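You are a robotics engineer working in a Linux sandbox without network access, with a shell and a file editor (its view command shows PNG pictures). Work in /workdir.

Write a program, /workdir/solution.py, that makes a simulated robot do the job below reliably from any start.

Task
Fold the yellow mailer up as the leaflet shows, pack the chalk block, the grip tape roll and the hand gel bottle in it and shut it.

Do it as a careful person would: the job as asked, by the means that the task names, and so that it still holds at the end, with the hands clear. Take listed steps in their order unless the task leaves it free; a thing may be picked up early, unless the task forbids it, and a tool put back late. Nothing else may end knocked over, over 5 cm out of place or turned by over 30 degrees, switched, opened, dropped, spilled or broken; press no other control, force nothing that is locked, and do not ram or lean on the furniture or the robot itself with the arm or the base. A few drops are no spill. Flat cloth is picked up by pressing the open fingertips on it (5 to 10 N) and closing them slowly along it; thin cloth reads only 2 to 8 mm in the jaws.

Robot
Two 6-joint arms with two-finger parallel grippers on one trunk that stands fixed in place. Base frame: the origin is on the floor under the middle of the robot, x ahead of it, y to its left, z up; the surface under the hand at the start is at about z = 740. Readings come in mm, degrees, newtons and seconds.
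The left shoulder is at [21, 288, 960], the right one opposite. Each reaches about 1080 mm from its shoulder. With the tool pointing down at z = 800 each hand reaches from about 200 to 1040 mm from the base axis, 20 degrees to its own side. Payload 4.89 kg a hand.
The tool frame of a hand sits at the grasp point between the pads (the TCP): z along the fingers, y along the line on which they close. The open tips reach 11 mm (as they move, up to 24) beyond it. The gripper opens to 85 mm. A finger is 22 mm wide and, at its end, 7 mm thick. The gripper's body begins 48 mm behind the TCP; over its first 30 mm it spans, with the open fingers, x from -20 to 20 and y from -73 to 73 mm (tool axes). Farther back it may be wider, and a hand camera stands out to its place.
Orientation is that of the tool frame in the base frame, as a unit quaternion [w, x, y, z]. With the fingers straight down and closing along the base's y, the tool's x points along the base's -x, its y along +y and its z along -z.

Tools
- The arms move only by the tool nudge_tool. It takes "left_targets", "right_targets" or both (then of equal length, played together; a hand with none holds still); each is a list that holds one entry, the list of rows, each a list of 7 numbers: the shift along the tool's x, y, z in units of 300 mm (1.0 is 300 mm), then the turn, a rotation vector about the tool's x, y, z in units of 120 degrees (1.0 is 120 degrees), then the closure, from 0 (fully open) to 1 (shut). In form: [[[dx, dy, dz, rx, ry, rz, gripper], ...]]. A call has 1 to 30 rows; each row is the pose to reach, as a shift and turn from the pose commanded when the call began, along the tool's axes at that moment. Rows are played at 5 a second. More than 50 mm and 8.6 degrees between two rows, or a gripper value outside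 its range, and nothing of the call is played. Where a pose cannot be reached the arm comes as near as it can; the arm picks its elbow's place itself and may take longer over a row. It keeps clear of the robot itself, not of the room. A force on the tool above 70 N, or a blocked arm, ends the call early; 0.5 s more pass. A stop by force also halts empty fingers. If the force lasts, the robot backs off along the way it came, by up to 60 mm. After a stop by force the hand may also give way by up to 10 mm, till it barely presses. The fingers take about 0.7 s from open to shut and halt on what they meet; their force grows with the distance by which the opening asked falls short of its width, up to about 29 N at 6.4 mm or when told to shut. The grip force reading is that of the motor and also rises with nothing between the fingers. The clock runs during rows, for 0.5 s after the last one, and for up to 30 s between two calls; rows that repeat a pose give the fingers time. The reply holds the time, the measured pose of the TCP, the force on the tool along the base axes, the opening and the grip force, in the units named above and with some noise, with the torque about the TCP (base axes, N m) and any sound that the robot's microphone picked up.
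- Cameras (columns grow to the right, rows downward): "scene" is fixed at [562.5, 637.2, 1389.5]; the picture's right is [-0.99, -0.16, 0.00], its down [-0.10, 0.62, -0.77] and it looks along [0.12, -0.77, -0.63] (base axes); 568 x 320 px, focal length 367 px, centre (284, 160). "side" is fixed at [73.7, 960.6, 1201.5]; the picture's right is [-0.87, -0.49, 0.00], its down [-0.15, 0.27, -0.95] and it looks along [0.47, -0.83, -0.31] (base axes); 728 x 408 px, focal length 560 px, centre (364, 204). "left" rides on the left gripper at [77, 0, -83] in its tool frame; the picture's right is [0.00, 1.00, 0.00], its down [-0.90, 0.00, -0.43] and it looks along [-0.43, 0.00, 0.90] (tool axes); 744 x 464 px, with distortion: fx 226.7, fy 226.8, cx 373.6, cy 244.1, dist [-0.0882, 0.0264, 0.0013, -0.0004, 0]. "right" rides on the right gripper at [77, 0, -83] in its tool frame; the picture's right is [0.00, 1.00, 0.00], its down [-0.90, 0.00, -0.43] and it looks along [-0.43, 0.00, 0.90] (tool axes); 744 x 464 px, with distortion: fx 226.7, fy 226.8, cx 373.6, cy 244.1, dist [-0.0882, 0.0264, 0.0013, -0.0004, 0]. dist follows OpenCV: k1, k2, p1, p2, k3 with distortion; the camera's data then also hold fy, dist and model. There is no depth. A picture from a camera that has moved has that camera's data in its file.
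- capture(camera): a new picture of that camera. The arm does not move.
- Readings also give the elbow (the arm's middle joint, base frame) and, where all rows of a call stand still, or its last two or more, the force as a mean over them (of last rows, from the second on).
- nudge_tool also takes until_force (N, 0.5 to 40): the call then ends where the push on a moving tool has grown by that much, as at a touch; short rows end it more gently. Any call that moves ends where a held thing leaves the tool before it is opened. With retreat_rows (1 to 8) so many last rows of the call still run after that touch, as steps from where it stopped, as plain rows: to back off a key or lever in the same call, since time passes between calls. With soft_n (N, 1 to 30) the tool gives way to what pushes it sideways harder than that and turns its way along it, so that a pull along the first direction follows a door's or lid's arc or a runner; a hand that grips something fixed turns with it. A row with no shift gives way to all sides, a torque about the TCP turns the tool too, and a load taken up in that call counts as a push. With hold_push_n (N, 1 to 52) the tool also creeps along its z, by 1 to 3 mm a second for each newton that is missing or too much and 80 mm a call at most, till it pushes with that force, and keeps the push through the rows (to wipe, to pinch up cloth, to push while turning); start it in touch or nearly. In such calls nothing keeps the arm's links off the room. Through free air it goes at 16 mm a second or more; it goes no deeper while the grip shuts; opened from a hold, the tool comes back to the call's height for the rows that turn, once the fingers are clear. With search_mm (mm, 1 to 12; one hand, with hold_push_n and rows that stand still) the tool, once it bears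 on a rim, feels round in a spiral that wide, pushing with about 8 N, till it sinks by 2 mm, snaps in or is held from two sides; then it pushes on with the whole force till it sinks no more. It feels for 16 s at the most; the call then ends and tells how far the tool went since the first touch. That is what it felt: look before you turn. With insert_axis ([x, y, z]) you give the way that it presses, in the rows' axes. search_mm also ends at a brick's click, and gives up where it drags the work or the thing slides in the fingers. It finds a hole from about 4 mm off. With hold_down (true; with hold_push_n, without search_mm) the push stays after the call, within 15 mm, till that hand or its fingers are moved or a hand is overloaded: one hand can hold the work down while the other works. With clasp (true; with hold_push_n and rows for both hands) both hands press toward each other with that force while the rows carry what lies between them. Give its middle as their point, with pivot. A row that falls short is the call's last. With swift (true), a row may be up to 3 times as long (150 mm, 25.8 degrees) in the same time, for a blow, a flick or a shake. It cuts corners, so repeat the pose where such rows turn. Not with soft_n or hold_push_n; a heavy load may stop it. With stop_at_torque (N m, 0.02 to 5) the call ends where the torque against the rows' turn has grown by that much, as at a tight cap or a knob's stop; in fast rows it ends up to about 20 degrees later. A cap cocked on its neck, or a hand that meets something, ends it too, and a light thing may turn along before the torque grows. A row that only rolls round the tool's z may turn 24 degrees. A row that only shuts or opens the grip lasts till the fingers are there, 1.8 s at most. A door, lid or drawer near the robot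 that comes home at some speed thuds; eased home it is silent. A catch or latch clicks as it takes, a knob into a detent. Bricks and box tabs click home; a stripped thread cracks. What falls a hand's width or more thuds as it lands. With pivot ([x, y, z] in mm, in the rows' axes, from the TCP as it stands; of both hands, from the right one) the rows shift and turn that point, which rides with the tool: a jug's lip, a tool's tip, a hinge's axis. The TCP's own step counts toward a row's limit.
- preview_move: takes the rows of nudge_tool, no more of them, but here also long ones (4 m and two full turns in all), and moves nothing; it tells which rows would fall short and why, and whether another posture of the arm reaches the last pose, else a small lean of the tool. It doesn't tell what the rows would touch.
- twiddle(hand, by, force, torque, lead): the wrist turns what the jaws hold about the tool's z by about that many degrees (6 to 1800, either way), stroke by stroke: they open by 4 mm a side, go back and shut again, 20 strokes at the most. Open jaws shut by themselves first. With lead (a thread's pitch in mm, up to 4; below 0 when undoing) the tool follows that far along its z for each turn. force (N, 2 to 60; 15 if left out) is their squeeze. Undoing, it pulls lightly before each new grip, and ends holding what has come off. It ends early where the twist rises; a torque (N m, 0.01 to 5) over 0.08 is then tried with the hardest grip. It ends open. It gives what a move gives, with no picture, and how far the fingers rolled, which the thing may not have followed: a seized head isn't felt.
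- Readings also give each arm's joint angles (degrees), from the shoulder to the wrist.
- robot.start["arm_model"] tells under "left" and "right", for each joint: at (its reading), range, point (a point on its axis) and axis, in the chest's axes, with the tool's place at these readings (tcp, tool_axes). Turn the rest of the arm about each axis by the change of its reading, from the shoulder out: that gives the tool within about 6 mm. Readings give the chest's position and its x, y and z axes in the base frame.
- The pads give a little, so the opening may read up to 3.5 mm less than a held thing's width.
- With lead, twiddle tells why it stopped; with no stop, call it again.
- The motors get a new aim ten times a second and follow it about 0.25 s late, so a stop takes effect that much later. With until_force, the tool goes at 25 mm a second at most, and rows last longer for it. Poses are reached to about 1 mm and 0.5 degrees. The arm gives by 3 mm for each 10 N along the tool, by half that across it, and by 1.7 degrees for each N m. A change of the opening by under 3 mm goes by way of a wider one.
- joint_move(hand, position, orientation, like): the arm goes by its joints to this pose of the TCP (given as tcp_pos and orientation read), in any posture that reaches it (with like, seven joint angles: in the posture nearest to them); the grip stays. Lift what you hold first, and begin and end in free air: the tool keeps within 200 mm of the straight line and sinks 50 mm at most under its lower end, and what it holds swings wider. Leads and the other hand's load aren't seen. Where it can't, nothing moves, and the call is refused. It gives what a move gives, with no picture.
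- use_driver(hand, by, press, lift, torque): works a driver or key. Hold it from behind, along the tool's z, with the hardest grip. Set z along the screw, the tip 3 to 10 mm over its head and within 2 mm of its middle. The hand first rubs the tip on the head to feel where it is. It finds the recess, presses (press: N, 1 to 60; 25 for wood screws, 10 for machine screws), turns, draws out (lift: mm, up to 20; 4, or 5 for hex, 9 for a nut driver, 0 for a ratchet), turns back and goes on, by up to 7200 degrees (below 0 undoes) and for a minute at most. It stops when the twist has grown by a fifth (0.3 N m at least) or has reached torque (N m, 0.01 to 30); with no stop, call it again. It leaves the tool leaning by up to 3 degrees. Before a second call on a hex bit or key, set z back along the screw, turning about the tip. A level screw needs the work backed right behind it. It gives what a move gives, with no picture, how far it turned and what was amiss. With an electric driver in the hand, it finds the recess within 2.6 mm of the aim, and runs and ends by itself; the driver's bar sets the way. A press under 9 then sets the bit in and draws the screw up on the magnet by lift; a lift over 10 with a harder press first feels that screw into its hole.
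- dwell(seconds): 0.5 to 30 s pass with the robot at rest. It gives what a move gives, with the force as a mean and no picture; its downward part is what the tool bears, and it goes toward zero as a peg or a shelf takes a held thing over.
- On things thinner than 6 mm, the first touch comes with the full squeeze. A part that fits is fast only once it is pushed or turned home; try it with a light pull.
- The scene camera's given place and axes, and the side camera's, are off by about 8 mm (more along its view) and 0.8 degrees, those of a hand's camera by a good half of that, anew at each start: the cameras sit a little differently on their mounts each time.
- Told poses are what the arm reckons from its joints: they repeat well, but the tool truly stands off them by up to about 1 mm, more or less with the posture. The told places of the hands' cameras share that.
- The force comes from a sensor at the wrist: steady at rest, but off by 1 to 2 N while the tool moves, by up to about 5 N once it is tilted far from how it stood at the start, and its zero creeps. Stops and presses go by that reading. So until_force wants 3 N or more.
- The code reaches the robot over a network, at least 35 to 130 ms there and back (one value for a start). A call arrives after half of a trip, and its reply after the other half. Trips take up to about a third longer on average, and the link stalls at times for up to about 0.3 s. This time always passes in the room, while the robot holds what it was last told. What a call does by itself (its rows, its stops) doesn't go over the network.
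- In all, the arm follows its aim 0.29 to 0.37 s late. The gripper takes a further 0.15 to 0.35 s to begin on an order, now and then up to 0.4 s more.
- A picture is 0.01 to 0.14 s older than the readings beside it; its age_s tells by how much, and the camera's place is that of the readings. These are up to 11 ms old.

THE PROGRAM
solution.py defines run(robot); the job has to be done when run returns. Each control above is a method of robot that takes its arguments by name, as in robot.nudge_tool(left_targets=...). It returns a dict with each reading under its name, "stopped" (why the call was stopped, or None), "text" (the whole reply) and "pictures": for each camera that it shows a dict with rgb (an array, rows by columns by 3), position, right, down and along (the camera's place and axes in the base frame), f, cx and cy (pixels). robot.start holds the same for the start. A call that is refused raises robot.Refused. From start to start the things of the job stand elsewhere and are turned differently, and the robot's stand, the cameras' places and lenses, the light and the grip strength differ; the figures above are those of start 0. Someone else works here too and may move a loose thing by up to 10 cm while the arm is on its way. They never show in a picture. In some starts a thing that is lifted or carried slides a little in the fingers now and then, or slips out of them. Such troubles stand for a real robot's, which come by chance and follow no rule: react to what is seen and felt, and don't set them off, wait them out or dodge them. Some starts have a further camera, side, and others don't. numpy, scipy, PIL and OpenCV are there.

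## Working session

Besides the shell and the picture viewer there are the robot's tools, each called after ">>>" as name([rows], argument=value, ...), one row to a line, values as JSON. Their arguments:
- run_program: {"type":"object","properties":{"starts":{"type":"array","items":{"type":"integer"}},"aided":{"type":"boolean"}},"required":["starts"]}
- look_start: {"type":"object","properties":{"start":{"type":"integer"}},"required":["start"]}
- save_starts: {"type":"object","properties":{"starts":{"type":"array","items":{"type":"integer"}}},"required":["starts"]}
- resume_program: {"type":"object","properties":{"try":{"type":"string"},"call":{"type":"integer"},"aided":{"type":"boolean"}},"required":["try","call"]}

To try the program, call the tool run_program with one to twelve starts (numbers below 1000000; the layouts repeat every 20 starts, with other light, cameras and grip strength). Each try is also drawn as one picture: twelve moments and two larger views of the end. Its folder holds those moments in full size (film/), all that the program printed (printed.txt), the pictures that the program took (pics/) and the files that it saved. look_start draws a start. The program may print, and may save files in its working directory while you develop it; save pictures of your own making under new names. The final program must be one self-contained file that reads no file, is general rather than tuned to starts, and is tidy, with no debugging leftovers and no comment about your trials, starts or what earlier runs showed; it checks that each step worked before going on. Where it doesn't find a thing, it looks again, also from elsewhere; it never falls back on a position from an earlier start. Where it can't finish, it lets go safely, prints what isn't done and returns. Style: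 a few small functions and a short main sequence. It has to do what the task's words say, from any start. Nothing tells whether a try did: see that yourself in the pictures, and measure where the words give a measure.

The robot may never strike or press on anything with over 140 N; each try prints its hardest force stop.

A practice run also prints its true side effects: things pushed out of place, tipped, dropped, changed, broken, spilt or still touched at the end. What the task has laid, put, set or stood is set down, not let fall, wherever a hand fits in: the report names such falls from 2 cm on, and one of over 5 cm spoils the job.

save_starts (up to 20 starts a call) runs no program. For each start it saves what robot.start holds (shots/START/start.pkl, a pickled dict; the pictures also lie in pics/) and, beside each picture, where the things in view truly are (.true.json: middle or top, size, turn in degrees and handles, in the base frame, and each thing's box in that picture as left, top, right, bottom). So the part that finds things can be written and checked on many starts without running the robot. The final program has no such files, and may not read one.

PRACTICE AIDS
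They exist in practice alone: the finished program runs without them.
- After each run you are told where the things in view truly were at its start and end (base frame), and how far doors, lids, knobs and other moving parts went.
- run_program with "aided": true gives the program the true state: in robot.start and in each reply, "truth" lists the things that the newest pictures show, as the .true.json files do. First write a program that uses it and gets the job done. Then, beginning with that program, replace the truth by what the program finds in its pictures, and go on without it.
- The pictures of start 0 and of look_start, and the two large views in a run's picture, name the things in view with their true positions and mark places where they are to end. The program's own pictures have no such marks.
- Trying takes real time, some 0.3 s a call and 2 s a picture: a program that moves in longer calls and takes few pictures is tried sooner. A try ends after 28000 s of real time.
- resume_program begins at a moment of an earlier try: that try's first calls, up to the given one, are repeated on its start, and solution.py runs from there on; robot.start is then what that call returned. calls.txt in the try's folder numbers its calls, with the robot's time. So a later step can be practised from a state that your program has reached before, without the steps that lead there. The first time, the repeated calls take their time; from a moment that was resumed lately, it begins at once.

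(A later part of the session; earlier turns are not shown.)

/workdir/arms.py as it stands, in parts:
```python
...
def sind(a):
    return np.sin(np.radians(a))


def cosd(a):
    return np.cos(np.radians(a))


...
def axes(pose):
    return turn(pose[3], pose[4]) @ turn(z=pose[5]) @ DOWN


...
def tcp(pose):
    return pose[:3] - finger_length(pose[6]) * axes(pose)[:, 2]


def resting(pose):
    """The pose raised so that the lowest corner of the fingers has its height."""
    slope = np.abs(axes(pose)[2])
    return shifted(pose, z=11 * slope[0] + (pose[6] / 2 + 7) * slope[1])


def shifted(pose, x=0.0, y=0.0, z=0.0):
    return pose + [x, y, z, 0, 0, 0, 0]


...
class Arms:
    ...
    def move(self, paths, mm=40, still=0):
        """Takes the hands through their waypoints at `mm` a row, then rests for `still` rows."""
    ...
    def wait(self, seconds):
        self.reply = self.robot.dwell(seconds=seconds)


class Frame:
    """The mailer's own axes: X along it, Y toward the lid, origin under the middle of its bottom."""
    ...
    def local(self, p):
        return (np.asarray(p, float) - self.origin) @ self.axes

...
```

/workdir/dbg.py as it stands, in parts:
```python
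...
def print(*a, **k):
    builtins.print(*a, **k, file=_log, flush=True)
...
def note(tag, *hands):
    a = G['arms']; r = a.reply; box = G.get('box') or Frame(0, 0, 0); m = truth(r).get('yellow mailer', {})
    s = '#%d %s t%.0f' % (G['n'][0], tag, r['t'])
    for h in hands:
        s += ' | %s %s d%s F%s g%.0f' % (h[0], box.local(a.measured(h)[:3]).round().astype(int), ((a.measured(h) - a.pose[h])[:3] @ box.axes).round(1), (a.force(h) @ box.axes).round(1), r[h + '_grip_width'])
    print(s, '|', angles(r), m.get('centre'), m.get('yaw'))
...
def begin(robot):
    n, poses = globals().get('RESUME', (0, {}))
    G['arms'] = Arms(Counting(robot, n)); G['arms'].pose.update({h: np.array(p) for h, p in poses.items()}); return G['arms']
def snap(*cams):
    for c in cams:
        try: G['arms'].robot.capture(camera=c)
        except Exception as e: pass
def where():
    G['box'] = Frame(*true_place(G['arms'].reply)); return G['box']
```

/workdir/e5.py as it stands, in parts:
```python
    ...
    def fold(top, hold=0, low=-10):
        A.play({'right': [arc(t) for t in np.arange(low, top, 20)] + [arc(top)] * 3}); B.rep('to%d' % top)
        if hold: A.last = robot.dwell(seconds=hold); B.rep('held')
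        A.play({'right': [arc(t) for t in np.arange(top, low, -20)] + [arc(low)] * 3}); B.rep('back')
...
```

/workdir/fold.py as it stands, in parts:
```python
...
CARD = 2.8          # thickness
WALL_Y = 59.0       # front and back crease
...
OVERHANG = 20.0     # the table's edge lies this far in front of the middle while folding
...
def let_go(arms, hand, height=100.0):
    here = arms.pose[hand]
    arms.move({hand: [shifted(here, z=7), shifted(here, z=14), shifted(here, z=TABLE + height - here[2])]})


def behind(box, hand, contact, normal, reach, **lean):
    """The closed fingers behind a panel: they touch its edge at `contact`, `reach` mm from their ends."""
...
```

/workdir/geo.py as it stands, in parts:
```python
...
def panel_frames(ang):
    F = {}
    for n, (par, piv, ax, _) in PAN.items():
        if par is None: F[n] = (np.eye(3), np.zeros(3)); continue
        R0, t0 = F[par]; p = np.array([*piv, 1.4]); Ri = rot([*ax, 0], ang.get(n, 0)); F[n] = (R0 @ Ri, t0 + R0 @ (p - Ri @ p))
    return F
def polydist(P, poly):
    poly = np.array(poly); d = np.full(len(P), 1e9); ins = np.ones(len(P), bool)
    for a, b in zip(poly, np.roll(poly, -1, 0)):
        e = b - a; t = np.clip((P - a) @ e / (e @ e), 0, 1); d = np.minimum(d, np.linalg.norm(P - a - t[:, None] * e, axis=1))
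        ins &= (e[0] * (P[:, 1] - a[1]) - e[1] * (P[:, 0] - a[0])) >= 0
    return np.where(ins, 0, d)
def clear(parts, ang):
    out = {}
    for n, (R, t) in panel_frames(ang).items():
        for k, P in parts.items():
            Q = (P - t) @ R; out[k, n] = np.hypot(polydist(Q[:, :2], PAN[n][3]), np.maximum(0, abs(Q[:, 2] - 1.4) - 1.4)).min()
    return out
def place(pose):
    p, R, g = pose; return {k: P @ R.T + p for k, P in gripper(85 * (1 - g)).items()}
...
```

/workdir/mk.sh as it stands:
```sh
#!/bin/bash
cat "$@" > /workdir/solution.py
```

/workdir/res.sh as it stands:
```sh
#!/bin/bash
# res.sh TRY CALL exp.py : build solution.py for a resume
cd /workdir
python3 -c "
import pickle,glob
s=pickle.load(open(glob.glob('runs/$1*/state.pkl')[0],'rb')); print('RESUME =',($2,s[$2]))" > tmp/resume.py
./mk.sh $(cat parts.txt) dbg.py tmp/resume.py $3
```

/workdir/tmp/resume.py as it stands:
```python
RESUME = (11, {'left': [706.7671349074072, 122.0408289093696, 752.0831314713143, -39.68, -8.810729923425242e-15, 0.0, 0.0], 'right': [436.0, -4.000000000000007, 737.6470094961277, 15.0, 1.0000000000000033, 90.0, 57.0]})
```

```bash
cd /workdir && cat > e8.py <<'EOF'
def run(robot):
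    arms = begin(robot); box = where()
    def rocker(tilt, z):
        pose = resting(box.pose('right', 45, -OVERHANG, CARD + z, out=15, roll=90, gap=57))
        lean = box.axes @ [tilt, 0, 0]
        return pose + [0, 0, 0, lean[0], lean[1], 0, 0]
    def under(angle, x=83.0):
        r = 189
        return behind(box, 'left', (x, WALL_Y + r * cosd(angle), r * sind(angle)), (0, -sind(angle), cosd(angle)), 30, out=55, roll=-90)
    try:
        arms.move({'left': [shifted(under(12, 125), z=40), under(12, 125)]})
        arms.move({'left': [under(12)]}, mm=15); note('under', 'left', 'right'); snap('left')
        arms.move({'right': [rocker(6, -6), rocker(0, -7), rocker(-1, -8)]}, still=2); note('back', 'left', 'right')
        for a in (30, 50, 70, 85):
            arms.move({'left': [under(b) for b in (a - 12, a - 6, a)]}, still=2); note('a%d' % a, 'left', 'right')
        snap('scene', 'side')
        arms.move({'left': [under(b) for b in range(75, 34, -10)]}, still=2); note('released', 'left', 'right')
        let_go(arms, 'right', 60)
        spot = resting(box.pose('right', 180, 18, CARD, out=15, roll=90, gap=57))
        arms.move({'right': [shifted(spot, z=55), shifted(spot, z=12)]})
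        arms.move({'right': [shifted(spot, z=-11)]}, mm=7, still=2); note('held', 'left', 'right')
        for a in (60, 80, 100, 120, 140, 150):
            arms.move({'left': [under(b) for b in (a - 12, a - 6, a)]}, still=2); note('a%d' % a, 'left', 'right')
        snap('scene', 'side')
        arms.wait(15)
        arms.move({'left': [under(b) for b in range(140, 59, -10)]}, still=2); note('released', 'left', 'right')
        snap('scene', 'side')
    except Failed as e:
        print('FAILED', e); note('failed', 'left', 'right')
EOF
./res.sh 016 9 e8.py; cat runs/016_start18/calls.txt | head -12; cat runs/016_start18/log.txt
```

```text
1 3.5 s nudge_tool
2 5.8 s nudge_tool
3 12.7 s nudge_tool
4 13.7 s nudge_tool
5 15.4 s nudge_tool
6 15.5 s capture
7 16.5 s dwell
8 20.2 s nudge_tool
9 22.3 s nudge_tool
10 23.6 s nudge_tool
11 25.9 s nudge_tool
12 30.0 s nudge_tool
#7 slid t16 |  [456.0, 41.0, 742.0] -90.0
#9 rocked t22 | r [ 45 -21   5] d[-0.1 -1.   5.6] F[-1.3 -3.5 15. ] g58 |  [456.0, 41.0, 746.0] -90.0
#11 rocked back t26 | r [ 45 -19   6] d[-0.   1.3  7.9] F[ 1.  -0.6 18.7] g58 | l [-81 250  12] d[-0.5 -0.8 -0.3] F[ 1.5 -1.2  3.4] g0 | bwall=6 lid=4 [457.0, 41.0, 742.0] -90.0
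#12 lid 80 t30 | r [ 45 -18   6] d[0.2 1.6 8. ] F[ 0.3  1.2 18.7] g58 | l [-82  97 179] d[-0.8 -0.5 -0.2] F[-1.6 -0.9 -0.2] g0 |  [458.0, 41.0, 741.0] -91.0
#13 lid back t32 | r [ 45 -18   6] d[0.2 1.5 8. ] F[ 0.3  0.4 18.5] g58 | l [-80 237  75] d[-0.3 -0.9  0.4] F[ 1.9 -0.1  3.2] g0 |  [458.0, 41.0, 741.0] -91.0
   #14: stopped in row 4 (right hand): the held thing left the tool; the commanded pose is now the measured one
#15 lifted t35 |  [458.0, 41.0, 741.0] -91.0
#18 held t42 | r [150   3   4] d[-0.4  0.5  6. ] F[-0.  -0.6 17.2] g0 | l [-10 266  65] d[-0.  -0.8  0.4] F[ 0.1 -0.8  1.1] g0 | rwtop=1 [458.0, 41.0, 742.0] -91.0
#19 back 140 t46 | r [150   3   4] d[-0.4  0.5  6. ] F[-0.2 -0.1 17.5] g0 | l [ -3 -48  91] d[ 0.2 -1.1  1.9] F[ 0.1 -0.5  1.2] g0 | rwtop=1 [458.0, 41.0, 742.0] -91.0
#21 back released t64 | r [149   2   4] d[-0.5  0.5  6. ] F[-0.8 -0.4 17.1] g0 | l [ -7 120 178] d[ 0.2 -0.9  0.6] F[-1.2 -0.9  1. ] g0 | rwtop=1 [458.0, 41.0, 742.0] -91.0
#23 back done t69 | rwtop=1 [458.0, 41.0, 742.0] -91.0
#27 front 140 t81 | r [ 54 -31  26] d[-0.7 -0.6  2.2] F[-1.  -1.6  7. ] g0 | l [-45  17   4] d[0.4 1.5 5.9] F[ 2.5  2.9 16.4] g0 | fwall=134 rwtop=1 [462.0, 40.0, 741.0] -89.0
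#29 front released t99 | r [  55 -100   19] d[ 0.1 -0.  -0.9] F[0.1 0.5 1.9] g0 | l [-45  16   4] d[0.4 1.2 5.9] F[ 2.6  1.7 16.6] g0 | fwall=80 rwtop=1 [462.0, 40.0, 741.0] -89.0
#29 front done t99 | fwall=80 rwtop=1 [462.0, 40.0, 741.0] -89.0
```

>>> resume_program(try="016_start18", call=9, aided=true)

```text
start 18: the program ran to its end; ended at 74 s after 27 calls; force stops 0; side effects: kit box right inner is still touched; picture: runs/018_start18/film.png
truly, at the start (base frame, mm): yellow mailer middle [629.0, 56.0, 741.0], turned -95.0 degrees; chalk block middle [527.0, -310.0, 755.0], turned 124.0 degrees; yellow mailer inside top [633.0, 55.0, 743.0], turned -95.0 degrees; grip tape roll middle [633.0, -220.0, 752.0], turned -27.0 degrees; hand gel bottle middle [755.0, -178.0, 751.0], turned 43.0 degrees; yellow mailer front wall middle [544.0, 63.0, 741.0], turned to 0.0 degrees (shut 90.0, open 0.0); yellow mailer left front ear middle [555.0, 184.0, 741.0], turned to -0.0 degrees (shut 90.0, open 0.0); yellow mailer left outer wall middle [640.0, 181.0, 741.0], turned to -0.0 degrees (shut 90.0, open 0.0); yellow mailer left wall top middle [643.0, 212.0, 741.0], turned to 0.0 degrees (shut 90.0, open 0.0); yellow mailer left inner wall middle [646.0, 242.0, 741.0], turned to 0.0 degrees (shut 90.0, open 0.0); yellow mailer right front ear middle [534.0, -57.0, 741.0], turned to -0.0 degrees (shut 90.0, open 0.0); yellow mailer back wall middle [716.0, 48.0, 741.0], turned to -0.0 degrees (shut 90.0, open 0.0); yellow mailer left back ear middle [725.0, 169.0, 741.0], turned to 0.0 degrees (shut 90.0, open 0.0); vinyl hand weight middle [594.0, -490.0, 764.0], turned 0.0 degrees; yellow mailer right outer wall middle [619.0,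 -70.0, 741.0], turned to -0.0 degrees (shut 90.0, open 0.0); vinyl hand weight middle [506.0, -490.0, 761.0], turned 0.0 degrees
truly, at the end (base frame, mm): yellow mailer middle [432.0, 33.0, 741.0], turned -89.0 degrees; chalk block middle [527.0, -310.0, 755.0], turned 124.0 degrees; yellow mailer inside top [436.0, 33.0, 743.0], turned -89.0 degrees; grip tape roll middle [633.0, -220.0, 752.0], turned -27.0 degrees; hand gel bottle middle [755.0, -178.0, 751.0], turned 43.0 degrees; yellow mailer right inner wall middle [436.0, -154.0, 741.0], turned to 0.8 degrees (shut 90.0, open 0.0); yellow mailer right wall top middle [436.0, -124.0, 741.0], turned to -0.7 degrees (shut 90.0, open 0.0); yellow mailer right back ear middle [503.0, -86.0, 766.0], turned to -1.0 degrees (shut 90.0, open 0.0); yellow mailer right outer wall middle [435.0, -93.0, 741.0], turned to -0.0 degrees (shut 90.0, open 0.0); yellow mailer right lid wing middle [506.0, -73.0, 852.0], turned to 0.0 degrees (shut 90.0, open 0.0); yellow mailer left lid wing middle [501.0, 142.0, 852.0], turned to 1.2 degrees (shut 90.0, open 0.0); yellow mailer right front ear middle [350.0, -90.0, 741.0], turned to 0.0 degrees (shut 90.0, open 0.0); yellow mailer lid middle [504.0, 35.0, 851.0], turned to 25.0 degrees (shut 90.0, open 0.0); yellow mailer tuck flap middle [496.0, 34.0, 931.0], turned to 0.0 degrees (shut 90.0, open 0.0); yellow mailer back wall middle [500.0, 34.0, 768.0], turned to 70.3 degrees (shut 90.0, open 0.0); yellow mailer left back ear middle [497.0, 155.0, 766.0], turned to -0.0 degrees (shut 90.0, open 0.0)
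truly, parts that move: yellow mailer front wall turns from 90 (shut) to 0 (open) degrees: 0 at the start, 0 to 0 on the way, -0 at the end; yellow mailer left front ear turns from 90 (shut) to 0 (open) degrees: -0 at the start, -0 to -0 on the way, -0 at the end; yellow mailer left outer wall turns from 90 (shut) to 0 (open) degrees: -0 at the start, -0 to 0.6 on the way, 0.4 at the end; yellow mailer left wall top turns from 90 (shut) to 0 (open) degrees: 0 at the start, 0 to 0 on the way, -0 at the end; yellow mailer left inner wall turns from 90 (shut) to 0 (open) degrees: 0 at the start, 0 to 0 on the way, -0 at the end; yellow mailer right front ear turns from 90 (shut) to 0 (open) degrees: -0 at the start, -0 to -0 on the way, 0 at the end; yellow mailer back wall turns from 90 (shut) to 0 (open) degrees: -0 at the start, -1.7 to 70.3 on the way, 70.3 at the end; yellow mailer left back ear turns from 90 (shut) to 0 (open) degrees: 0 at the start, 0 to 0 on the way, -0 at the end
```

```bash
cd /workdir && ./lg
```

```text
21:54
runs/018_start18
#11 under t27 | l [-69 248  12] d[-3.3  1.   0.7] F[-5.4  6.6  7.2] g0 | r [ 46 -21   5] d[ 1.2 -1.2  5.4] F[ 3.8 -5.5 13.3] g59 | bwall=-2 [454.0, 39.0, 746.0] -92.0
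#13 back t29 | l [-67 248  11] d[-1.5  0.4 -0.2] F[-1.1  3.2  5.8] g0 | r [ 46 -18   5] d[0.8 2.2 7.4] F[ 3.9  1.1 16.4] g59 | bwall=7 llwing=10 lid=6 [455.0, 39.0, 742.0] -92.0
#14 a30 t31 | l [-67 231  66] d[-0.8 -0.4 -0.5] F[2.3 0.1 4.6] g0 | r [ 45 -19   0] d[0.2 0.6 2.8] F[ 0.5  2.8 10.2] g59 | bwall=4 llwing=-1 lid=3 [452.0, 38.0, 745.0] -92.0
   #15: stopped in row 3 (right hand): the held thing left the tool; the commanded pose is now the measured one
#16 a50 t34 | l [-64 194 121] d[-0.7  0.6  0.7] F[0.2 3.1 7.2] g0 | r [ 46 -21   1] d[ 0.6 -0.6  3.2] F[ 1.3 -3.4  2.1] g58 | bwall=7 llwing=-1 lid=6 [443.0, 35.0, 745.0] -93.0
#17 a70 t36 | l [-61 138 157] d[-0.6  0.1 -0.1] F[1.7 2.6 7. ] g0 | r [ 45 -21   1] d[ 0.1 -1.3  3.3] F[-0.2 -7.   3.2] g58 | bwall=24 llwing=-1 lid=18 [439.0, 34.0, 743.0] -91.0
#18 a85 t37 | l [-59  89 170] d[ 0.2  0.4 -0.5] F[1.8 1.6 6.6] g0 | r [ 45 -22   1] d[ 0.2 -1.6  3.2] F[ 0.3 -7.7  2.9] g58 | bwall=39 llwing=-1 lid=26 [439.0, 34.0, 743.0] -91.0
#21 released t40 | l [-65 224  80] d[ 0.3 -0.4 -0.9] F[3.  0.4 5.4] g0 | r [ 45 -20   1] d[0.3 0.  3.8] F[ 0.3 -1.9  3. ] g58 | bwall=14 llwing=-1 lid=9 [441.0, 34.0, 742.0] -91.0
#24 held t45 | l [-65 224  80] d[ 0.1 -0.6 -0.7] F[2.9 0.1 5.3] g0 | r [180  17   5] d[ 0.2 -0.7  9.9] F[-0.4 -5.3 19.8] g58 | bwall=19 llwing=-1 lid=11 riwall=1 rowall=1 [440.0, 33.0, 744.0] -92.0
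#25 a60 t47 | l [-63 168 141] d[-0.4  0.6 -0.1] F[1.8 1.1 6.3] g0 | r [180  17   5] d[ 0.2 -0.8 10.1] F[-0.7 -6.1 19.1] g58 | bwall=33 llwing=-1 lid=19 riwall=1 rowall=4 rwtop=-1 [439.0, 33.0, 749.0] -91.0
#26 a80 t48 | l [-61 105 168] d[-1.8  0.   0.5] F[-1.5  1.8  9.1] g0 | r [180  17   5] d[ 0.1 -0.8  9.9] F[-0.4 -5.9 18.2] g58 | bwall=52 lid=26 rbear=-1 riwall=1 rowall=5 rwtop=-1 [438.0, 33.0, 749.0] -91.0
#27 a100 t50 | l [-59  39 171] d[-1.2 -0.   0.5] F[-0.2  1.2  8. ] g0 | r [180  17   5] d[ 0.1 -0.9  9.9] F[-0.2 -6.2 18.6] g58 | bwall=59 llwing=1 lid=51 rbear=-2 riwall=1 rowall=5 rwtop=-1 [437.0, 33.0, 750.0] -91.0
#28 a120 t52 | l [-54 -21 152] d[ 0.1  0.1 -0. ] F[3.1 0.7 6.6] g0 | r [180  17   4] d[ 0.  -0.9  9.6] F[-0.9 -6.2 18.3] g58 | llwing=1 lid=49 rbear=-1 riwall=1 rwtop=-1 [432.0, 33.0, 741.0] -89.0
#29 a140 t53 | l [-52 -74 114] d[-0.2 -0.3  0.2] F[3.  0.  6.9] g0 | r [180  17   4] d[ 0.  -0.9  9.6] F[-1.  -6.4 18.6] g58 | llwing=1 lid=48 rbear=-1 riwall=1 rwtop=-1 [432.0, 33.0, 741.0] -89.0
#30 a150 t55 | l [-51 -96  88] d[-0.  -0.   0.1] F[2.8 0.3 6.8] g0 | r [180  17   4] d[ 0.  -0.9  9.6] F[-1.3 -6.7 18.3] g58 | llwing=1 lid=45 rbear=-1 riwall=1 rwtop=-1 [432.0, 33.0, 741.0] -89.0
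#34 released t74 | l [-62 168 140] d[ 0.   0.2 -0.6] F[2.7 0.4 5.9] g0 | r [180  17   4] d[ 0.  -1.1  9.5] F[ 0.5 -7.5 19.5] g59 | bwall=70 llwing=1 lid=25 rbear=-1 riwall=1 rwtop=-1 [432.0, 33.0, 741.0] -89.0
```

View /workdir/runs/018_start18/film.png

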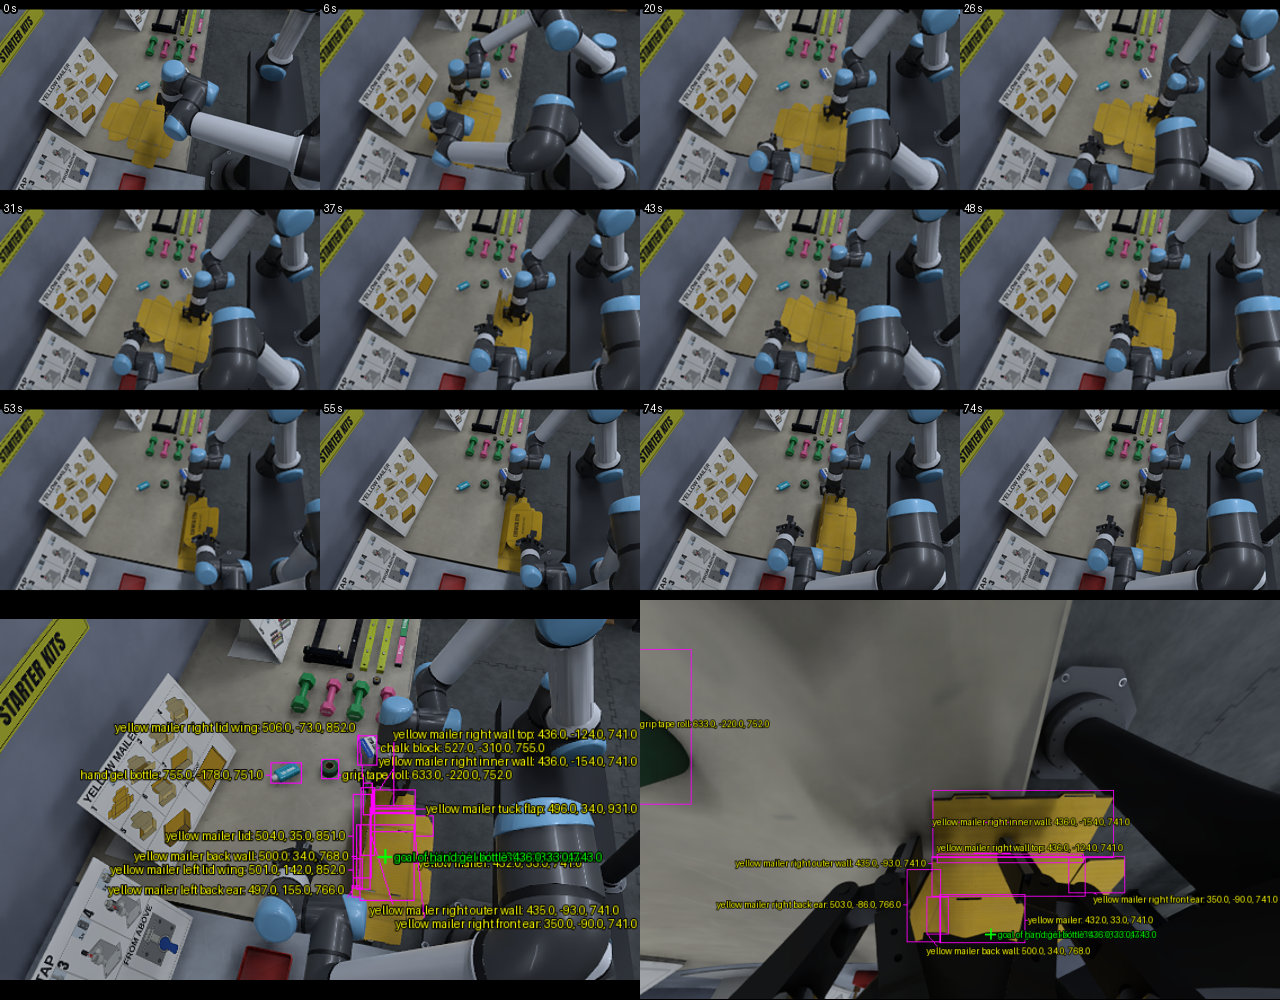

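```bash
cd /workdir && ./sheet '' 2 700; ls runs/018_start18/pics runs/018_start18/film
```

```text
runs/018_start18/film:
00_0s.png
01_6s.png
02_20s.png
03_26s.png
04_31s.png
05_37s.png
06_43s.png
07_48s.png
08_53s.png
09_55s.png
10_74s.png
11_74s.png

runs/018_start18/pics:
017_left.json
017_left.png
026_scene.json
026_scene.png
027_side.json
027_side.png
041_scene.json
041_scene.png
042_side.json
042_side.png
046_scene.json
046_scene.png
047_side.json
047_side.png
```

View /workdir/tmp/sheet.png

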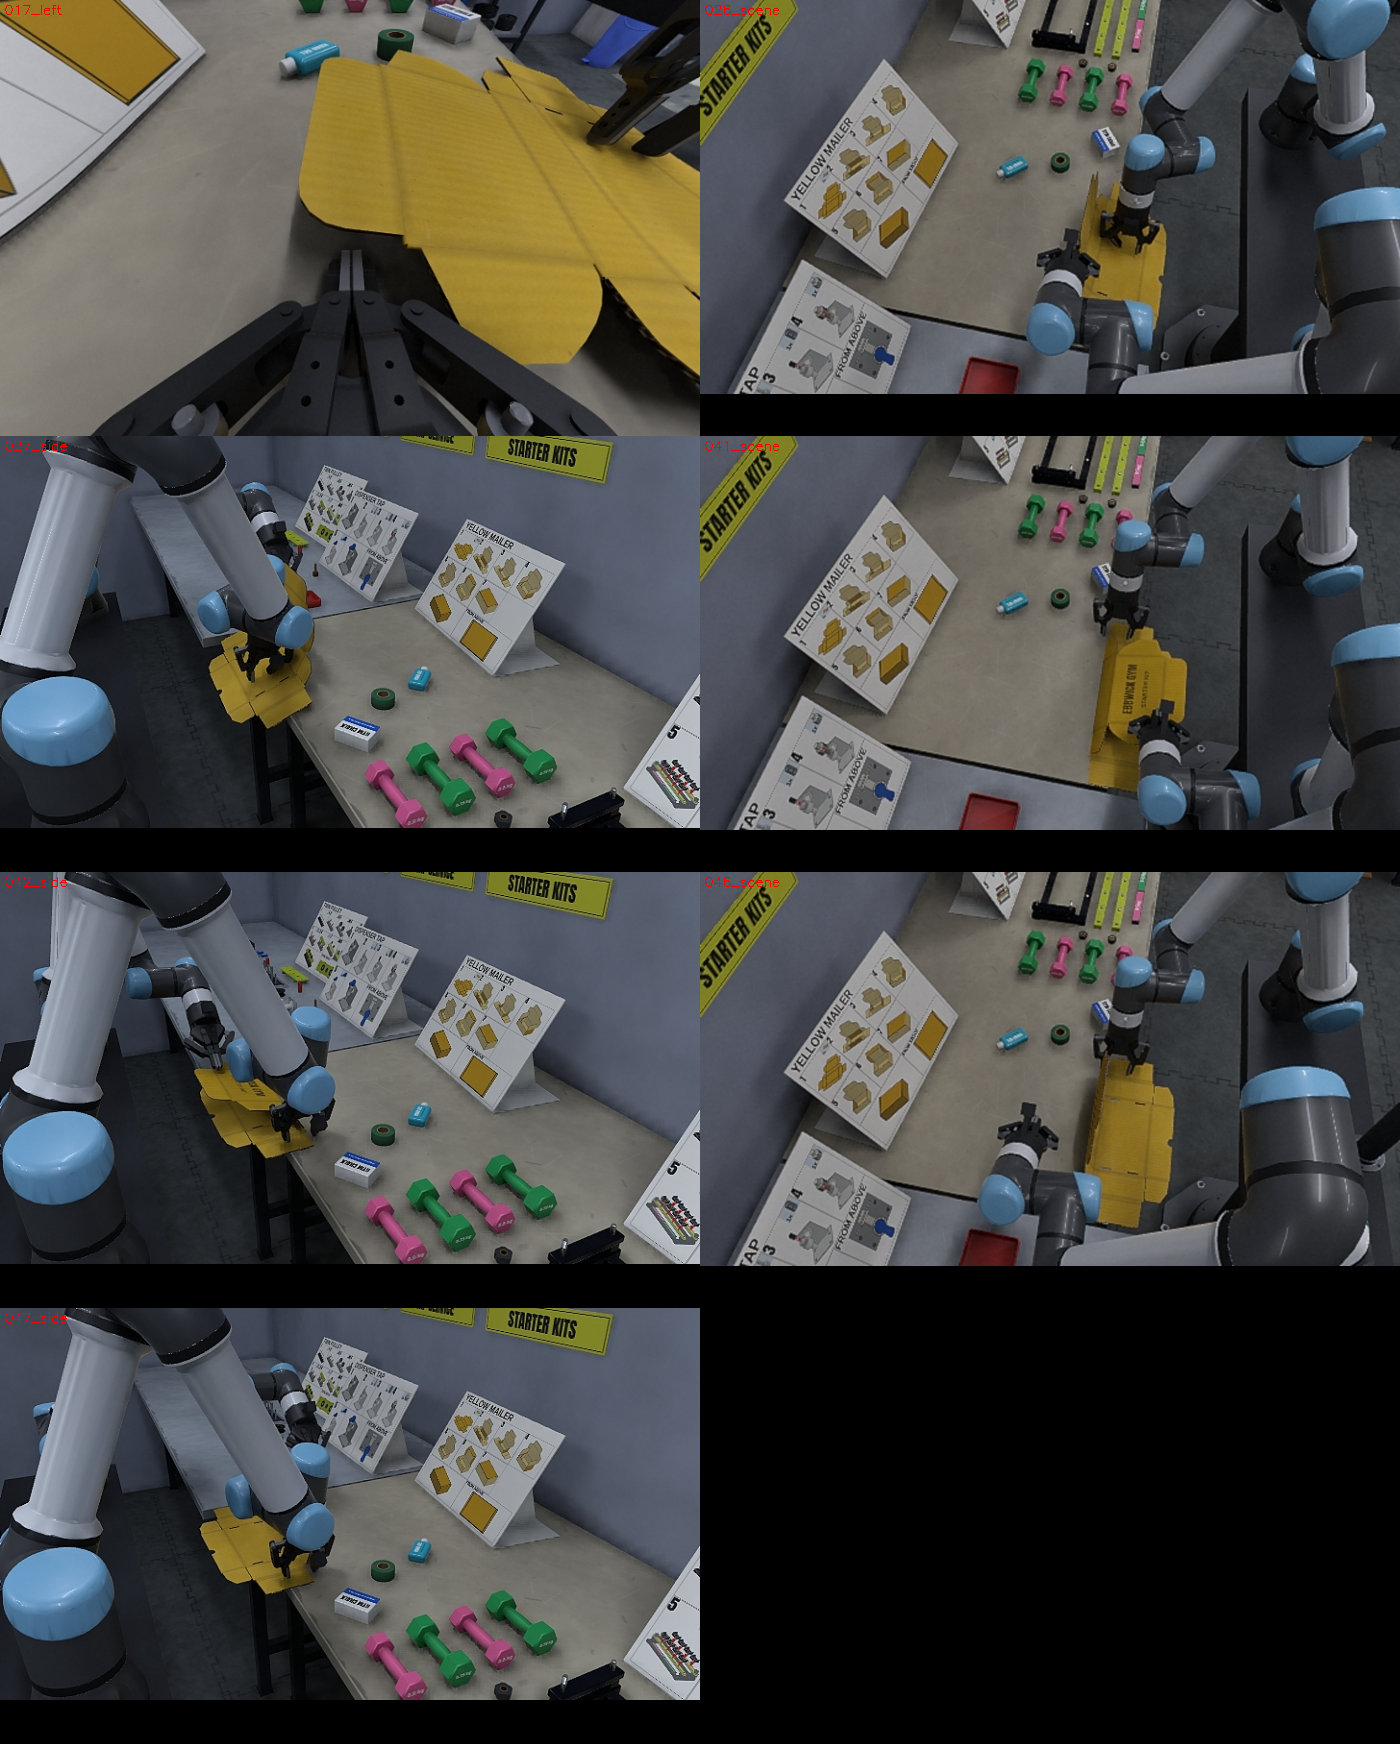

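```bash
cd /workdir
cut -c1-260 runs/006_start8/log.txt | head -70
```

```text
free 4.7 l tip [-50.   20.1  20.3] cmd [-50.  20.  20.] F [ 1.7 -1.2  0.8] {} [533.0, 141.0, 741.0] -99.0 
L 6.8 l tip [-50.2  20.4   8.2] cmd [-50.  20.   0.] F [ 3.5 -6.4 23.4] {} [533.0, 141.0, 741.0] -99.0 
drag 8.3 l tip [-50.8  19.5   8. ] cmd [-50.  15.   0.] F [ 4.1  4.3 20.9] {} [532.0, 142.0, 741.0] -99.0 
drag 9.8 l tip [-51.4  14.4   8.1] cmd [-50.  10.   0.] F [ 1.2  6.3 19.7] {} [529.0, 142.0, 741.0] -99.0 
drag 11.4 l tip [-51.7  10.1   8.2] cmd [-50.   5.   0.] F [-0.6  5.2 20.5] {} [527.0, 142.0, 741.0] -99.0 
drag 12.9 l tip [-51.6   4.6   8.1] cmd [-50.   0.   0.] F [-0.6  5.1 21.3] {} [523.0, 143.0, 741.0] -99.0 
L 14.2 l tip [-51.1  14.7   8. ] cmd [-49.6  10.2  -3. ] F [ 0.2  5.3 28.7] {} [523.0, 143.0, 741.0] -99.0 
under 17.9 r tip [  60.3 -108.7  -17.2] cmd [  60.  -106.5  -16.4] F [-0.4 -4.3 -1.4] {'front wall': 5} [523.0, 142.0, 741.0] -98.0 
arc-5 19.9 r tip [  60.5 -108.4   -9.4] cmd [  60.  -107.8   -8.8] F [-2.1  0.5 -4.4] {'front wall': 13} [523.0, 142.0, 741.0] -98.0 
arc0 21.9 r tip [  60.5 -108.6   -6.6] cmd [  60. -108.   -5.] F [ 0.2 -0.2 -5. ] {'front wall': 15} [523.0, 142.0, 741.0] -98.0 
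arc5 23.8 r tip [  60.4 -108.6   -1.9] cmd [  60.  -107.8   -1.2] F [ 0.7 -1.1 -4. ] {'front wall': 19} [523.0, 142.0, 741.0] -98.0 
arc10 25.7 r tip [  60.2 -107.8    1.8] cmd [  60.  -107.3    2.6] F [-3.1 -0.  -4.6] {'front wall': 23} [523.0, 142.0, 741.0] -98.0 
arc20 27.6 r tip [  59.9 -106.4    9.3] cmd [  60.  -105.3   10. ] F [-0.9 -0.5 -5. ] {'front wall': 30} [523.0, 142.0, 741.0] -98.0 
arc30 29.6 r tip [  60.2 -102.7   16.2] cmd [  60.  -102.1   17. ] F [-1.3 -0.  -4.6] {'front wall': 38} [523.0, 142.0, 741.0] -98.0 
arc45 31.5 r tip [ 60.1 -95.6  25.3] cmd [ 60.  -95.1  26.1] F [-2.1  0.4 -4.8] {'front wall': 50} [523.0, 142.0, 741.0] -98.0 
back 33.4 r tip [  59.9 -108.    -4.7] cmd [  60. -108.   -5.] F [-1.7  1.8  0.4] {'front wall': 23} [523.0, 142.0, 741.0] -98.0 
to90 36.0 r tip [ 60.1 -65.3  38.6] cmd [ 60. -64.  39.] F [-1.2 -2.7 -2.7] {'front wall': 87} [523.0, 142.0, 741.0] -98.0 
back 38.3 r tip [  60.1 -107.9    2.6] cmd [  60.  -107.3    2.6] F [-1.5  1.2  0.2] {'front wall': 44} [523.0, 142.0, 741.0] -98.0 
to110 41.0 r tip [ 59.8 -50.2  37.4] cmd [ 60.  -49.   36.3] F [-2.5 -2.8  1.4] {'front wall': 107} [523.0, 142.0, 741.0] -98.0 
back 43.5 r tip [  59.7 -108.2    2.7] cmd [  60.  -107.3    2.6] F [-1.7  1.6  0.4] {'front wall': 55} [523.0, 142.0, 741.0] -98.0 
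to130 46.5 r tip [ 59.7 -36.8  29.7] cmd [ 60.  -35.7  28.7] F [-3.  -2.5  1.9] {'front wall': 129} [523.0, 142.0, 741.0] -98.0 
back 49.2 r tip [  60.4 -107.7    2.1] cmd [  60.  -107.3    2.6] F [-1.4  1.6  0.4] {'front wall': 67} [523.0, 142.0, 741.0] -98.0 
to150 52.3 r tip [ 59.6 -29.8  22.9] cmd [ 60.  -25.9  17. ] F [ 0.2 -9.6 14.4] {'front wall': 145, 'right front ear': -22, 'left front ear': -22} [523.0, 142.0, 741.0] -98.0 
back 55.3 r tip [  60.  -107.9    2.9] cmd [  60.  -107.3    2.6] F [-1.4  1.7 -0.1] {'front wall': 77, 'right front ear': -7, 'left front ear': -7} [523.0, 142.0, 741.0] -98.0 
later 60.9 r tip [  60.  -107.9    3. ] cmd [  60.  -107.3    2.6] F [-1.3  1.6 -0. ] {'front wall': 77, 'right front ear': -7, 'left front ear': -7} [523.0, 142.0, 741.0] -98.0 
```

```bash
cd /workdir && cat > tmp/g.py <<'EOF'
import sys; sys.path.insert(0,'/workdir')
import numpy as np, geo
from geo import clear, check, place
exec(open('/workdir/arms.py').read()+open('/workdir/fold.py').read())
B=Frame(500,100,-90)
def L(pose): return (B.local(tcp(pose)), B.axes.T@axes(pose), 1-pose[6]/85)
def worst(pose, angs, skip=('tip',), skippan=()):
    parts=place(L(pose)); parts={k:v for k,v in parts.items() if k[:3] not in skip}
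    return min((round(v,1),k,tuple(a.values())) for a in angs for k,v in clear(parts,a).items() if k[1] not in skippan)
def low(pose): return min((round(P[:,2].min()),k) for k,P in place(L(pose)).items() if k[:3]!='tip')
np.set_printoptions(suppress=True,precision=1)
EOF
cat > tmp/h1.py <<'EOF'
exec(open('/workdir/tmp/g.py').read())
angs=[{'back':a,'lid':l} for a in (90,105,115,122,128,134) for l in (8,)]
res=[]
for x in (85,):
  for y in (0,):
    for out,back in ((30,-30),(35,-30),(40,-25),(45,-20),(35,-35),(40,-35),(45,-30),(50,-20),(50,-10)):
      for roll in (0,15,30,45,60):
        p=resting(B.pose('right',x,y,CARD,out=out,back=back,roll=roll))
        res.append((worst(p,angs),x,y,out,back,roll,low(p)))
for r in sorted(res,reverse=True)[:12]: print(r)
EOF
time python3 tmp/h1.py
```

```text
((np.float64(0.0), ('cam', 'innerR'), (90, 8)), 85, 0, 50, -20, 60, (-5, 'cam'))
((np.float64(0.0), ('body', 'wingR'), (134, 8)), 85, 0, 50, -10, 60, (2, 'cam'))
((np.float64(0.0), ('body', 'wingR'), (134, 8)), 85, 0, 50, -20, 30, (3, 'cam'))
((np.float64(0.0), ('body', 'wingR'), (134, 8)), 85, 0, 45, -30, 60, (-5, 'cam'))
((np.float64(0.0), ('body', 'wingR'), (134, 8)), 85, 0, 45, -30, 45, (-5, 'cam'))
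((np.float64(0.0), ('body', 'wingR'), (134, 8)), 85, 0, 40, -35, 60, (-3, 'cam'))
((np.float64(0.0), ('body', 'wingR'), (134, 8)), 85, 0, 40, -35, 45, (-3, 'cam'))
((np.float64(0.0), ('body', 'wingR'), (134, 8)), 85, 0, 40, -35, 30, (-2, 'cam'))
((np.float64(0.0), ('body', 'wingR'), (134, 8)), 85, 0, 35, -30, 15, (17, 'cam'))
((np.float64(0.0), ('body', 'wingR'), (134, 8)), 85, 0, 35, -35, 45, (6, 'cam'))
((np.float64(0.0), ('body', 'wingR'), (128, 8)), 85, 0, 50, -20, 45, (-3, 'cam'))
((np.float64(0.0), ('body', 'wingR'), (128, 8)), 85, 0, 50, -20, 15, (12, 'cam'))
real	0m12.581s
user	0m11.333s
sys	0m0.202s
```

```bash
cd /workdir && cat > tmp/h1.py <<'EOF'
exec(open('/workdir/tmp/g.py').read())
import itertools
def amax(p):
    parts=place(L(p)); P=np.vstack([v[::3] for k,v in parts.items()]); 
    for a in range(90,147,3):
        F=geo.panel_frames({'back':a,'lid':3})
        for n in ('lid','tuck','wingR','bearR','back'):
            R,t=F[n]; Q=(P-t)@R; m=abs(Q[:,2]-1.4)<10
            if m.any() and (geo.polydist(Q[m,:2],geo.PAN[n][3])<4).any(): return a,n
    return 150,''
for x in (85,115,135):
  res=[]
  for out,back,roll in itertools.product((20,30,40,50,60),(0,-15,-30,-45),range(-90,160,30)):
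        p=resting(B.pose('right',x,0,CARD,out=out,back=back,roll=roll))
        lo=low(p)
        if lo[0]>12: res.append((amax(p),x,out,back,roll,lo))
  for r in sorted(res,reverse=True)[:8]: print(r)
EOF
time python3 tmp/h1.py
```

```text
((132, 'wingR'), 85, 60, -15, -90, (13, 'link-'))
((126, 'wingR'), 85, 50, -30, -90, (16, 'link-'))
((126, 'lid'), 85, 20, -45, 150, (18, 'link+'))
((126, 'lid'), 85, 20, -45, -30, (18, 'link-'))
((123, 'wingR'), 85, 40, -30, 0, (18, 'link-'))
((123, 'wingR'), 85, 30, -30, 30, (21, 'cam'))
((120, 'wingR'), 85, 30, -30, 0, (25, 'link-'))
((120, 'wingR'), 85, 30, -45, 90, (14, 'link+'))
((150, ''), 115, 50, -30, -90, (16, 'link-'))
((144, 'bearR'), 115, 60, -15, -90, (13, 'link-'))
((144, 'bearR'), 115, 50, -15, -60, (17, 'link-'))
((144, 'bearR'), 115, 50, -15, -90, (20, 'link-'))
((141, 'wingR'), 115, 40, -15, -90, (25, 'link-'))
((141, 'bearR'), 115, 60, 0, -60, (14, 'link-'))
((141, 'bearR'), 115, 60, 0, -90, (15, 'link+'))
((141, 'bearR'), 115, 50, 0, 0, (15, 'link-'))
((150, ''), 135, 60, 0, -60, (14, 'link-'))
((150, ''), 135, 60, 0, -90, (15, 'link+'))
((150, ''), 135, 60, -15, -90, (13, 'link-'))
((150, ''), 135, 50, 0, 150, (17, 'link+'))
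((150, ''), 135, 50, 0, 30, (17, 'link-'))
((150, ''), 135, 50, 0, 0, (15, 'link-'))
((150, ''), 135, 50, 0, -30, (17, 'link-'))
((150, ''), 135, 50, 0, -60, (21, 'link-'))
real	0m3.598s
user	0m3.472s
sys	0m0.055s
```

```bash
cd /workdir && cat > tmp/h2.py <<'EOF'
exec(open('/workdir/tmp/g.py').read())
def under(angle, r=191, x=83.0, reach=30, gap=0, **k):
    p=behind(B, 'left', (x, WALL_Y + r * cosd(angle), r * sind(angle)), (0, -sind(angle), cosd(angle)), reach, **k)
    return p
for out,back,roll in ((55,0,-90),(52,19,-70),(52,19,-110),(45,16,-110),(45,25,-120),(50,19,-130),(45,16,-130),(45,16,-150),(40,10,-150)):
  for a,da in ((20,0),(20,-3),(40,0),(60,0),(90,0),(128,0)):
    p=under(a+da,out=out,back=back,roll=roll)
    c=clear(place(L(p)),{'back':a})
    print(out,back,roll,a,da,B.local(p[:3]),'tip',round(min(v for k,v in c.items() if k[0][:3]=='tip'),1),worst(p,[{'back':a}])[:2],low(p))
EOF
time python3 tmp/h2.py
```

```text
55 0 -90 20 0 [-66.2 244.5  36.9] tip 0.8 (np.float64(6.3), ('link-', 'tuck')) (43, 'link+')
55 0 -90 20 -3 [-66.2 246.7  27.5] tip 8.6 (np.float64(3.4), ('link+', 'tuck')) (34, 'link+')
55 0 -90 40 0 [-64.9 217.   96.3] tip 0.1 (np.float64(4.4), ('link+', 'tuck')) (102, 'link+')
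55 0 -90 60 0 [-62.2 168.6 142.8] tip 0.0 (np.float64(2.4), ('link+', 'tuck')) (149, 'link+')
55 0 -90 90 0 [-58.4  71.  173.8] tip 0.0 (np.float64(2.2), ('link+', 'tuck')) (180, 'link+')
55 0 -90 128 0 [-53.5 -45.1 140.4] tip 0.0 (np.float64(6.7), ('link+', 'tuck')) (146, 'link+')
52 19 -70 20 0 [-65.3 237.6  37.1] tip 1.9 (np.float64(2.6), ('link-', 'tuck')) (43, 'link+')
52 19 -70 20 -3 [-65.5 239.9  27.7] tip 10.2 (np.float64(4.2), ('link+', 'tuck')) (33, 'link+')
52 19 -70 40 0 [-63.1 208.7  95.4] tip 0.1 (np.float64(3.2), ('link-', 'tuck')) (101, 'link+')
52 19 -70 60 0 [-60.3 160.2 140.6] tip 0.0 (np.float64(1.1), ('link+', 'tuck')) (146, 'link+')
52 19 -70 90 0 [-56.6  63.9 171.6] tip 0.0 (np.float64(2.3), ('link+', 'tuck')) (177, 'link+')
52 19 -70 128 0 [-51.4 -55.2 139. ] tip 0.0 (np.float64(7.8), ('link+', 'tuck')) (145, 'link+')
52 19 -110 20 0 [-65.8 238.2  36.1] tip 0.0 (np.float64(2.5), ('link+', 'tuck')) (38, 'link-')
52 19 -110 20 -3 [-66.2 240.8  26.3] tip 7.5 (np.float64(3.4), ('link+', 'tuck')) (29, 'link-')
52 19 -110 40 0 [-62.6 207.1  96.8] tip 0.0 (np.float64(0.9), ('link+', 'tuck')) (99, 'link-')
52 19 -110 60 0 [-60.2 157.3 142.2] tip 0.0 (np.float64(1.8), ('link+', 'tuck')) (145, 'link-')
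52 19 -110 90 0 [-56.2  65.7 171.3] tip 0.0 (np.float64(5.7), ('link+', 'tuck')) (174, 'link-')
52 19 -110 128 0 [-51.7 -55.6 138.8] tip 0.0 (np.float64(6.3), ('link+', 'tuck')) (141, 'link-')
45 16 -110 20 0 [-69.2 240.   34.4] tip 0.0 (np.float64(2.1), ('link+', 'tuck')) (44, 'link-')
45 16 -110 20 -3 [-69.8 242.6  24.6] tip 6.5 (np.float64(1.8), ('link+', 'tuck')) (34, 'link-')
45 16 -110 40 0 [-65.7 208.6  94.9] tip 0.0 (np.float64(0.0), ('link+', 'tuck')) (104, 'link-')
45 16 -110 60 0 [-63.2 158.7 139.8] tip 0.0 (np.float64(0.4), ('link+', 'tuck')) (149, 'link-')
45 16 -110 90 0 [-59.3  66.7 168.1] tip 0.0 (np.float64(3.3), ('link+', 'tuck')) (178, 'link-')
45 16 -110 128 0 [-53.8 -53.6 134.4] tip 0.0 (np.float64(6.2), ('link+', 'tuck')) (144, 'link-')
45 25 -120 20 0 [-67.4 235.1  36.4] tip 0.0 (np.float64(0.0), ('link+', 'tuck')) (40, 'link-')
45 25 -120 20 -3 [-67.9 238.   26.5] tip 5.8 (np.float64(1.7), ('link+', 'tuck')) (30, 'link-')
45 25 -120 40 0 [-64.6 203.5  95.9] tip 0.0 (np.float64(0.0), ('link+', 'tuck')) (100, 'link-')
45 25 -120 60 0 [-62.3 155.9 139.1] tip 0.0 (np.float64(0.6), ('link+', 'tuck')) (143, 'link-')
45 25 -120 90 0 [-57.9  62.6 168.2] tip 0.0 (np.float64(4.9), ('link+', 'tuck')) (172, 'link-')
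45 25 -120 128 0 [-54.1 -60.5 135.3] tip 0.0 (np.float64(5.6), ('link+', 'tuck')) (139, 'link-')
50 19 -130 20 0 [-65.7 237.1  37.4] tip 0.0 (np.float64(2.7), ('link+', 'tuck')) (39, 'link-')
50 19 -130 20 -3 [-66.2 239.9  27.4] tip 6.4 (np.float64(2.8), ('link+', 'tuck')) (29, 'link-')
50 19 -130 40 0 [-63.4 207.   96.4] tip 0.4 (np.float64(2.6), ('link+', 'tuck')) (98, 'link-')
50 19 -130 60 0 [-61.  159.6 140.3] tip 0.0 (np.float64(2.8), ('link+', 'tuck')) (142, 'link-')
50 19 -130 90 0 [-56.8  66.  170.3] tip 0.0 (np.float64(5.3), ('link+', 'tuck')) (172, 'link-')
50 19 -130 128 0 [-53.8 -57.9 136.6] tip 0.0 (np.float64(5.0), ('link+', 'tuck')) (138, 'link-')
45 16 -130 20 0 [-68.2 238.7  36. ] tip 0.0 (np.float64(2.1), ('link+', 'tuck')) (43, 'link-')
45 16 -130 20 -3 [-68.8 241.5  26. ] tip 5.3 (np.float64(1.4), ('link+', 'tuck')) (33, 'link-')
45 16 -130 40 0 [-65.7 208.6  94.9] tip 0.1 (np.float64(1.5), ('link+', 'tuck')) (102, 'link-')
45 16 -130 60 0 [-63.4 161.1 138.7] tip 0.0 (np.float64(1.1), ('link+', 'tuck')) (146, 'link-')
45 16 -130 90 0 [-59.2  67.3 168. ] tip 0.0 (np.float64(3.7), ('link+', 'tuck')) (175, 'link-')
45 16 -130 128 0 [-55.2 -55.7 133.7] tip 0.0 (np.float64(4.5), ('link+', 'tuck')) (141, 'link-')
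45 16 -150 20 0 [-68.5 239.1  35.6] tip 0.0 (np.float64(4.3), ('link+', 'tuck')) (43, 'link-')
45 16 -150 20 -3 [-68.7 241.4  26.2] tip 7.9 (np.float64(1.7), ('link+', 'tuck')) (34, 'link-')
45 16 -150 40 0 [-66.3 210.3  93.6] tip 0.5 (np.float64(3.3), ('link+', 'tuck')) (102, 'link-')
45 16 -150 60 0 [-63.5 161.7 138.4] tip 0.0 (np.float64(3.1), ('link+', 'tuck')) (146, 'link-')
45 16 -150 90 0 [-59.4  66.  168.3] tip 0.0 (np.float64(3.0), ('link+', 'tuck')) (176, 'link-')
45 16 -150 128 0 [-55.1 -55.6 133.7] tip 0.0 (np.float64(3.9), ('link+', 'tuck')) (142, 'link-')
40 10 -150 20 0 [-71.4 241.8  34.6] tip 0.0 (np.float64(4.4), ('link+', 'tuck')) (48, 'link-')
40 10 -150 20 -3 [-71.5 244.   25.3] tip 6.1 (np.float64(0.7), ('link+', 'tuck')) (39, 'link-')
40 10 -150 40 0 [-69.3 213.4  92.8] tip 0.8 (np.float64(2.4), ('link+', 'tuck')) (107, 'link-')
40 10 -150 60 0 [-66.4 164.8 137.5] tip 0.0 (np.float64(1.4), ('link+', 'tuck')) (151, 'link-')
40 10 -150 90 0 [-62.2  69.2 166.6] tip 0.0 (np.float64(1.0), ('link+', 'tuck')) (180, 'link-')
40 10 -150 128 0 [-58.4 -53.4 130.4] tip 0.0 (np.float64(2.3), ('link+', 'tuck')) (144, 'link-')
real	0m6.165s
user	0m5.239s
sys	0m0.079s
```

```bash
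cd /workdir && cat > e8.py <<'EOF'
def run(robot):
    arms = begin(robot); box = where()
    def rocker(tilt):
        r = 68
        return box.pose('right', 45, -OVERHANG - r * cosd(tilt) - 7, CARD - r * sind(tilt), roll=90)
    def under(angle, x=83.0):
        r = 191
        return behind(box, 'left', (x, WALL_Y + r * cosd(angle), r * sind(angle)), (0, -sind(angle), cosd(angle)), 27, out=52, back=19, roll=-70)
    try:
        arms.move({'right': [shifted(rocker(0), z=70), shifted(rocker(0), z=10)], 'left': [shifted(under(20, 125), z=50), under(20, 125)]})
        arms.move({'right': [rocker(0), rocker(7), rocker(14)]}, mm=4, still=2); note('rocked', 'right'); snap('left')
        arms.move({'left': [under(16.5, 105), under(16.5), under(19)]}, mm=12, still=2); note('under', 'left', 'right'); snap('left')
        spot = resting(box.pose('right', 85, -3, CARD, out=50, back=-30, roll=-90))
        arms.move({'right': [shifted(rocker(14), z=12)]}, mm=4)
        arms.move({'right': [shifted(rocker(0), z=70), shifted(spot, z=70), shifted(spot, z=16)]}); note('over', 'left', 'right')
        arms.move({'right': [shifted(spot, z=-8)]}, mm=2.5, still=2); note('held', 'left', 'right'); snap('left', 'side')
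        last = 19
        for a in (30, 50, 70, 90, 110, 128):
            arms.move({'left': [under(b) for b in np.arange(last + 1, a + .1, 1.5)]}, still=2); note('a%d' % a, 'left', 'right'); last = a
        snap('scene', 'side')
        arms.wait(20); note('waited', 'left', 'right')
        arms.move({'left': [under(b) for b in range(120, 59, -10)]}, still=2); note('released', 'left', 'right')
        snap('scene', 'side')
    except Failed as e:
        print('FAILED', e); note('failed', 'left', 'right')
EOF
./res.sh 016 7 e8.py
```

```text
(no output)
```

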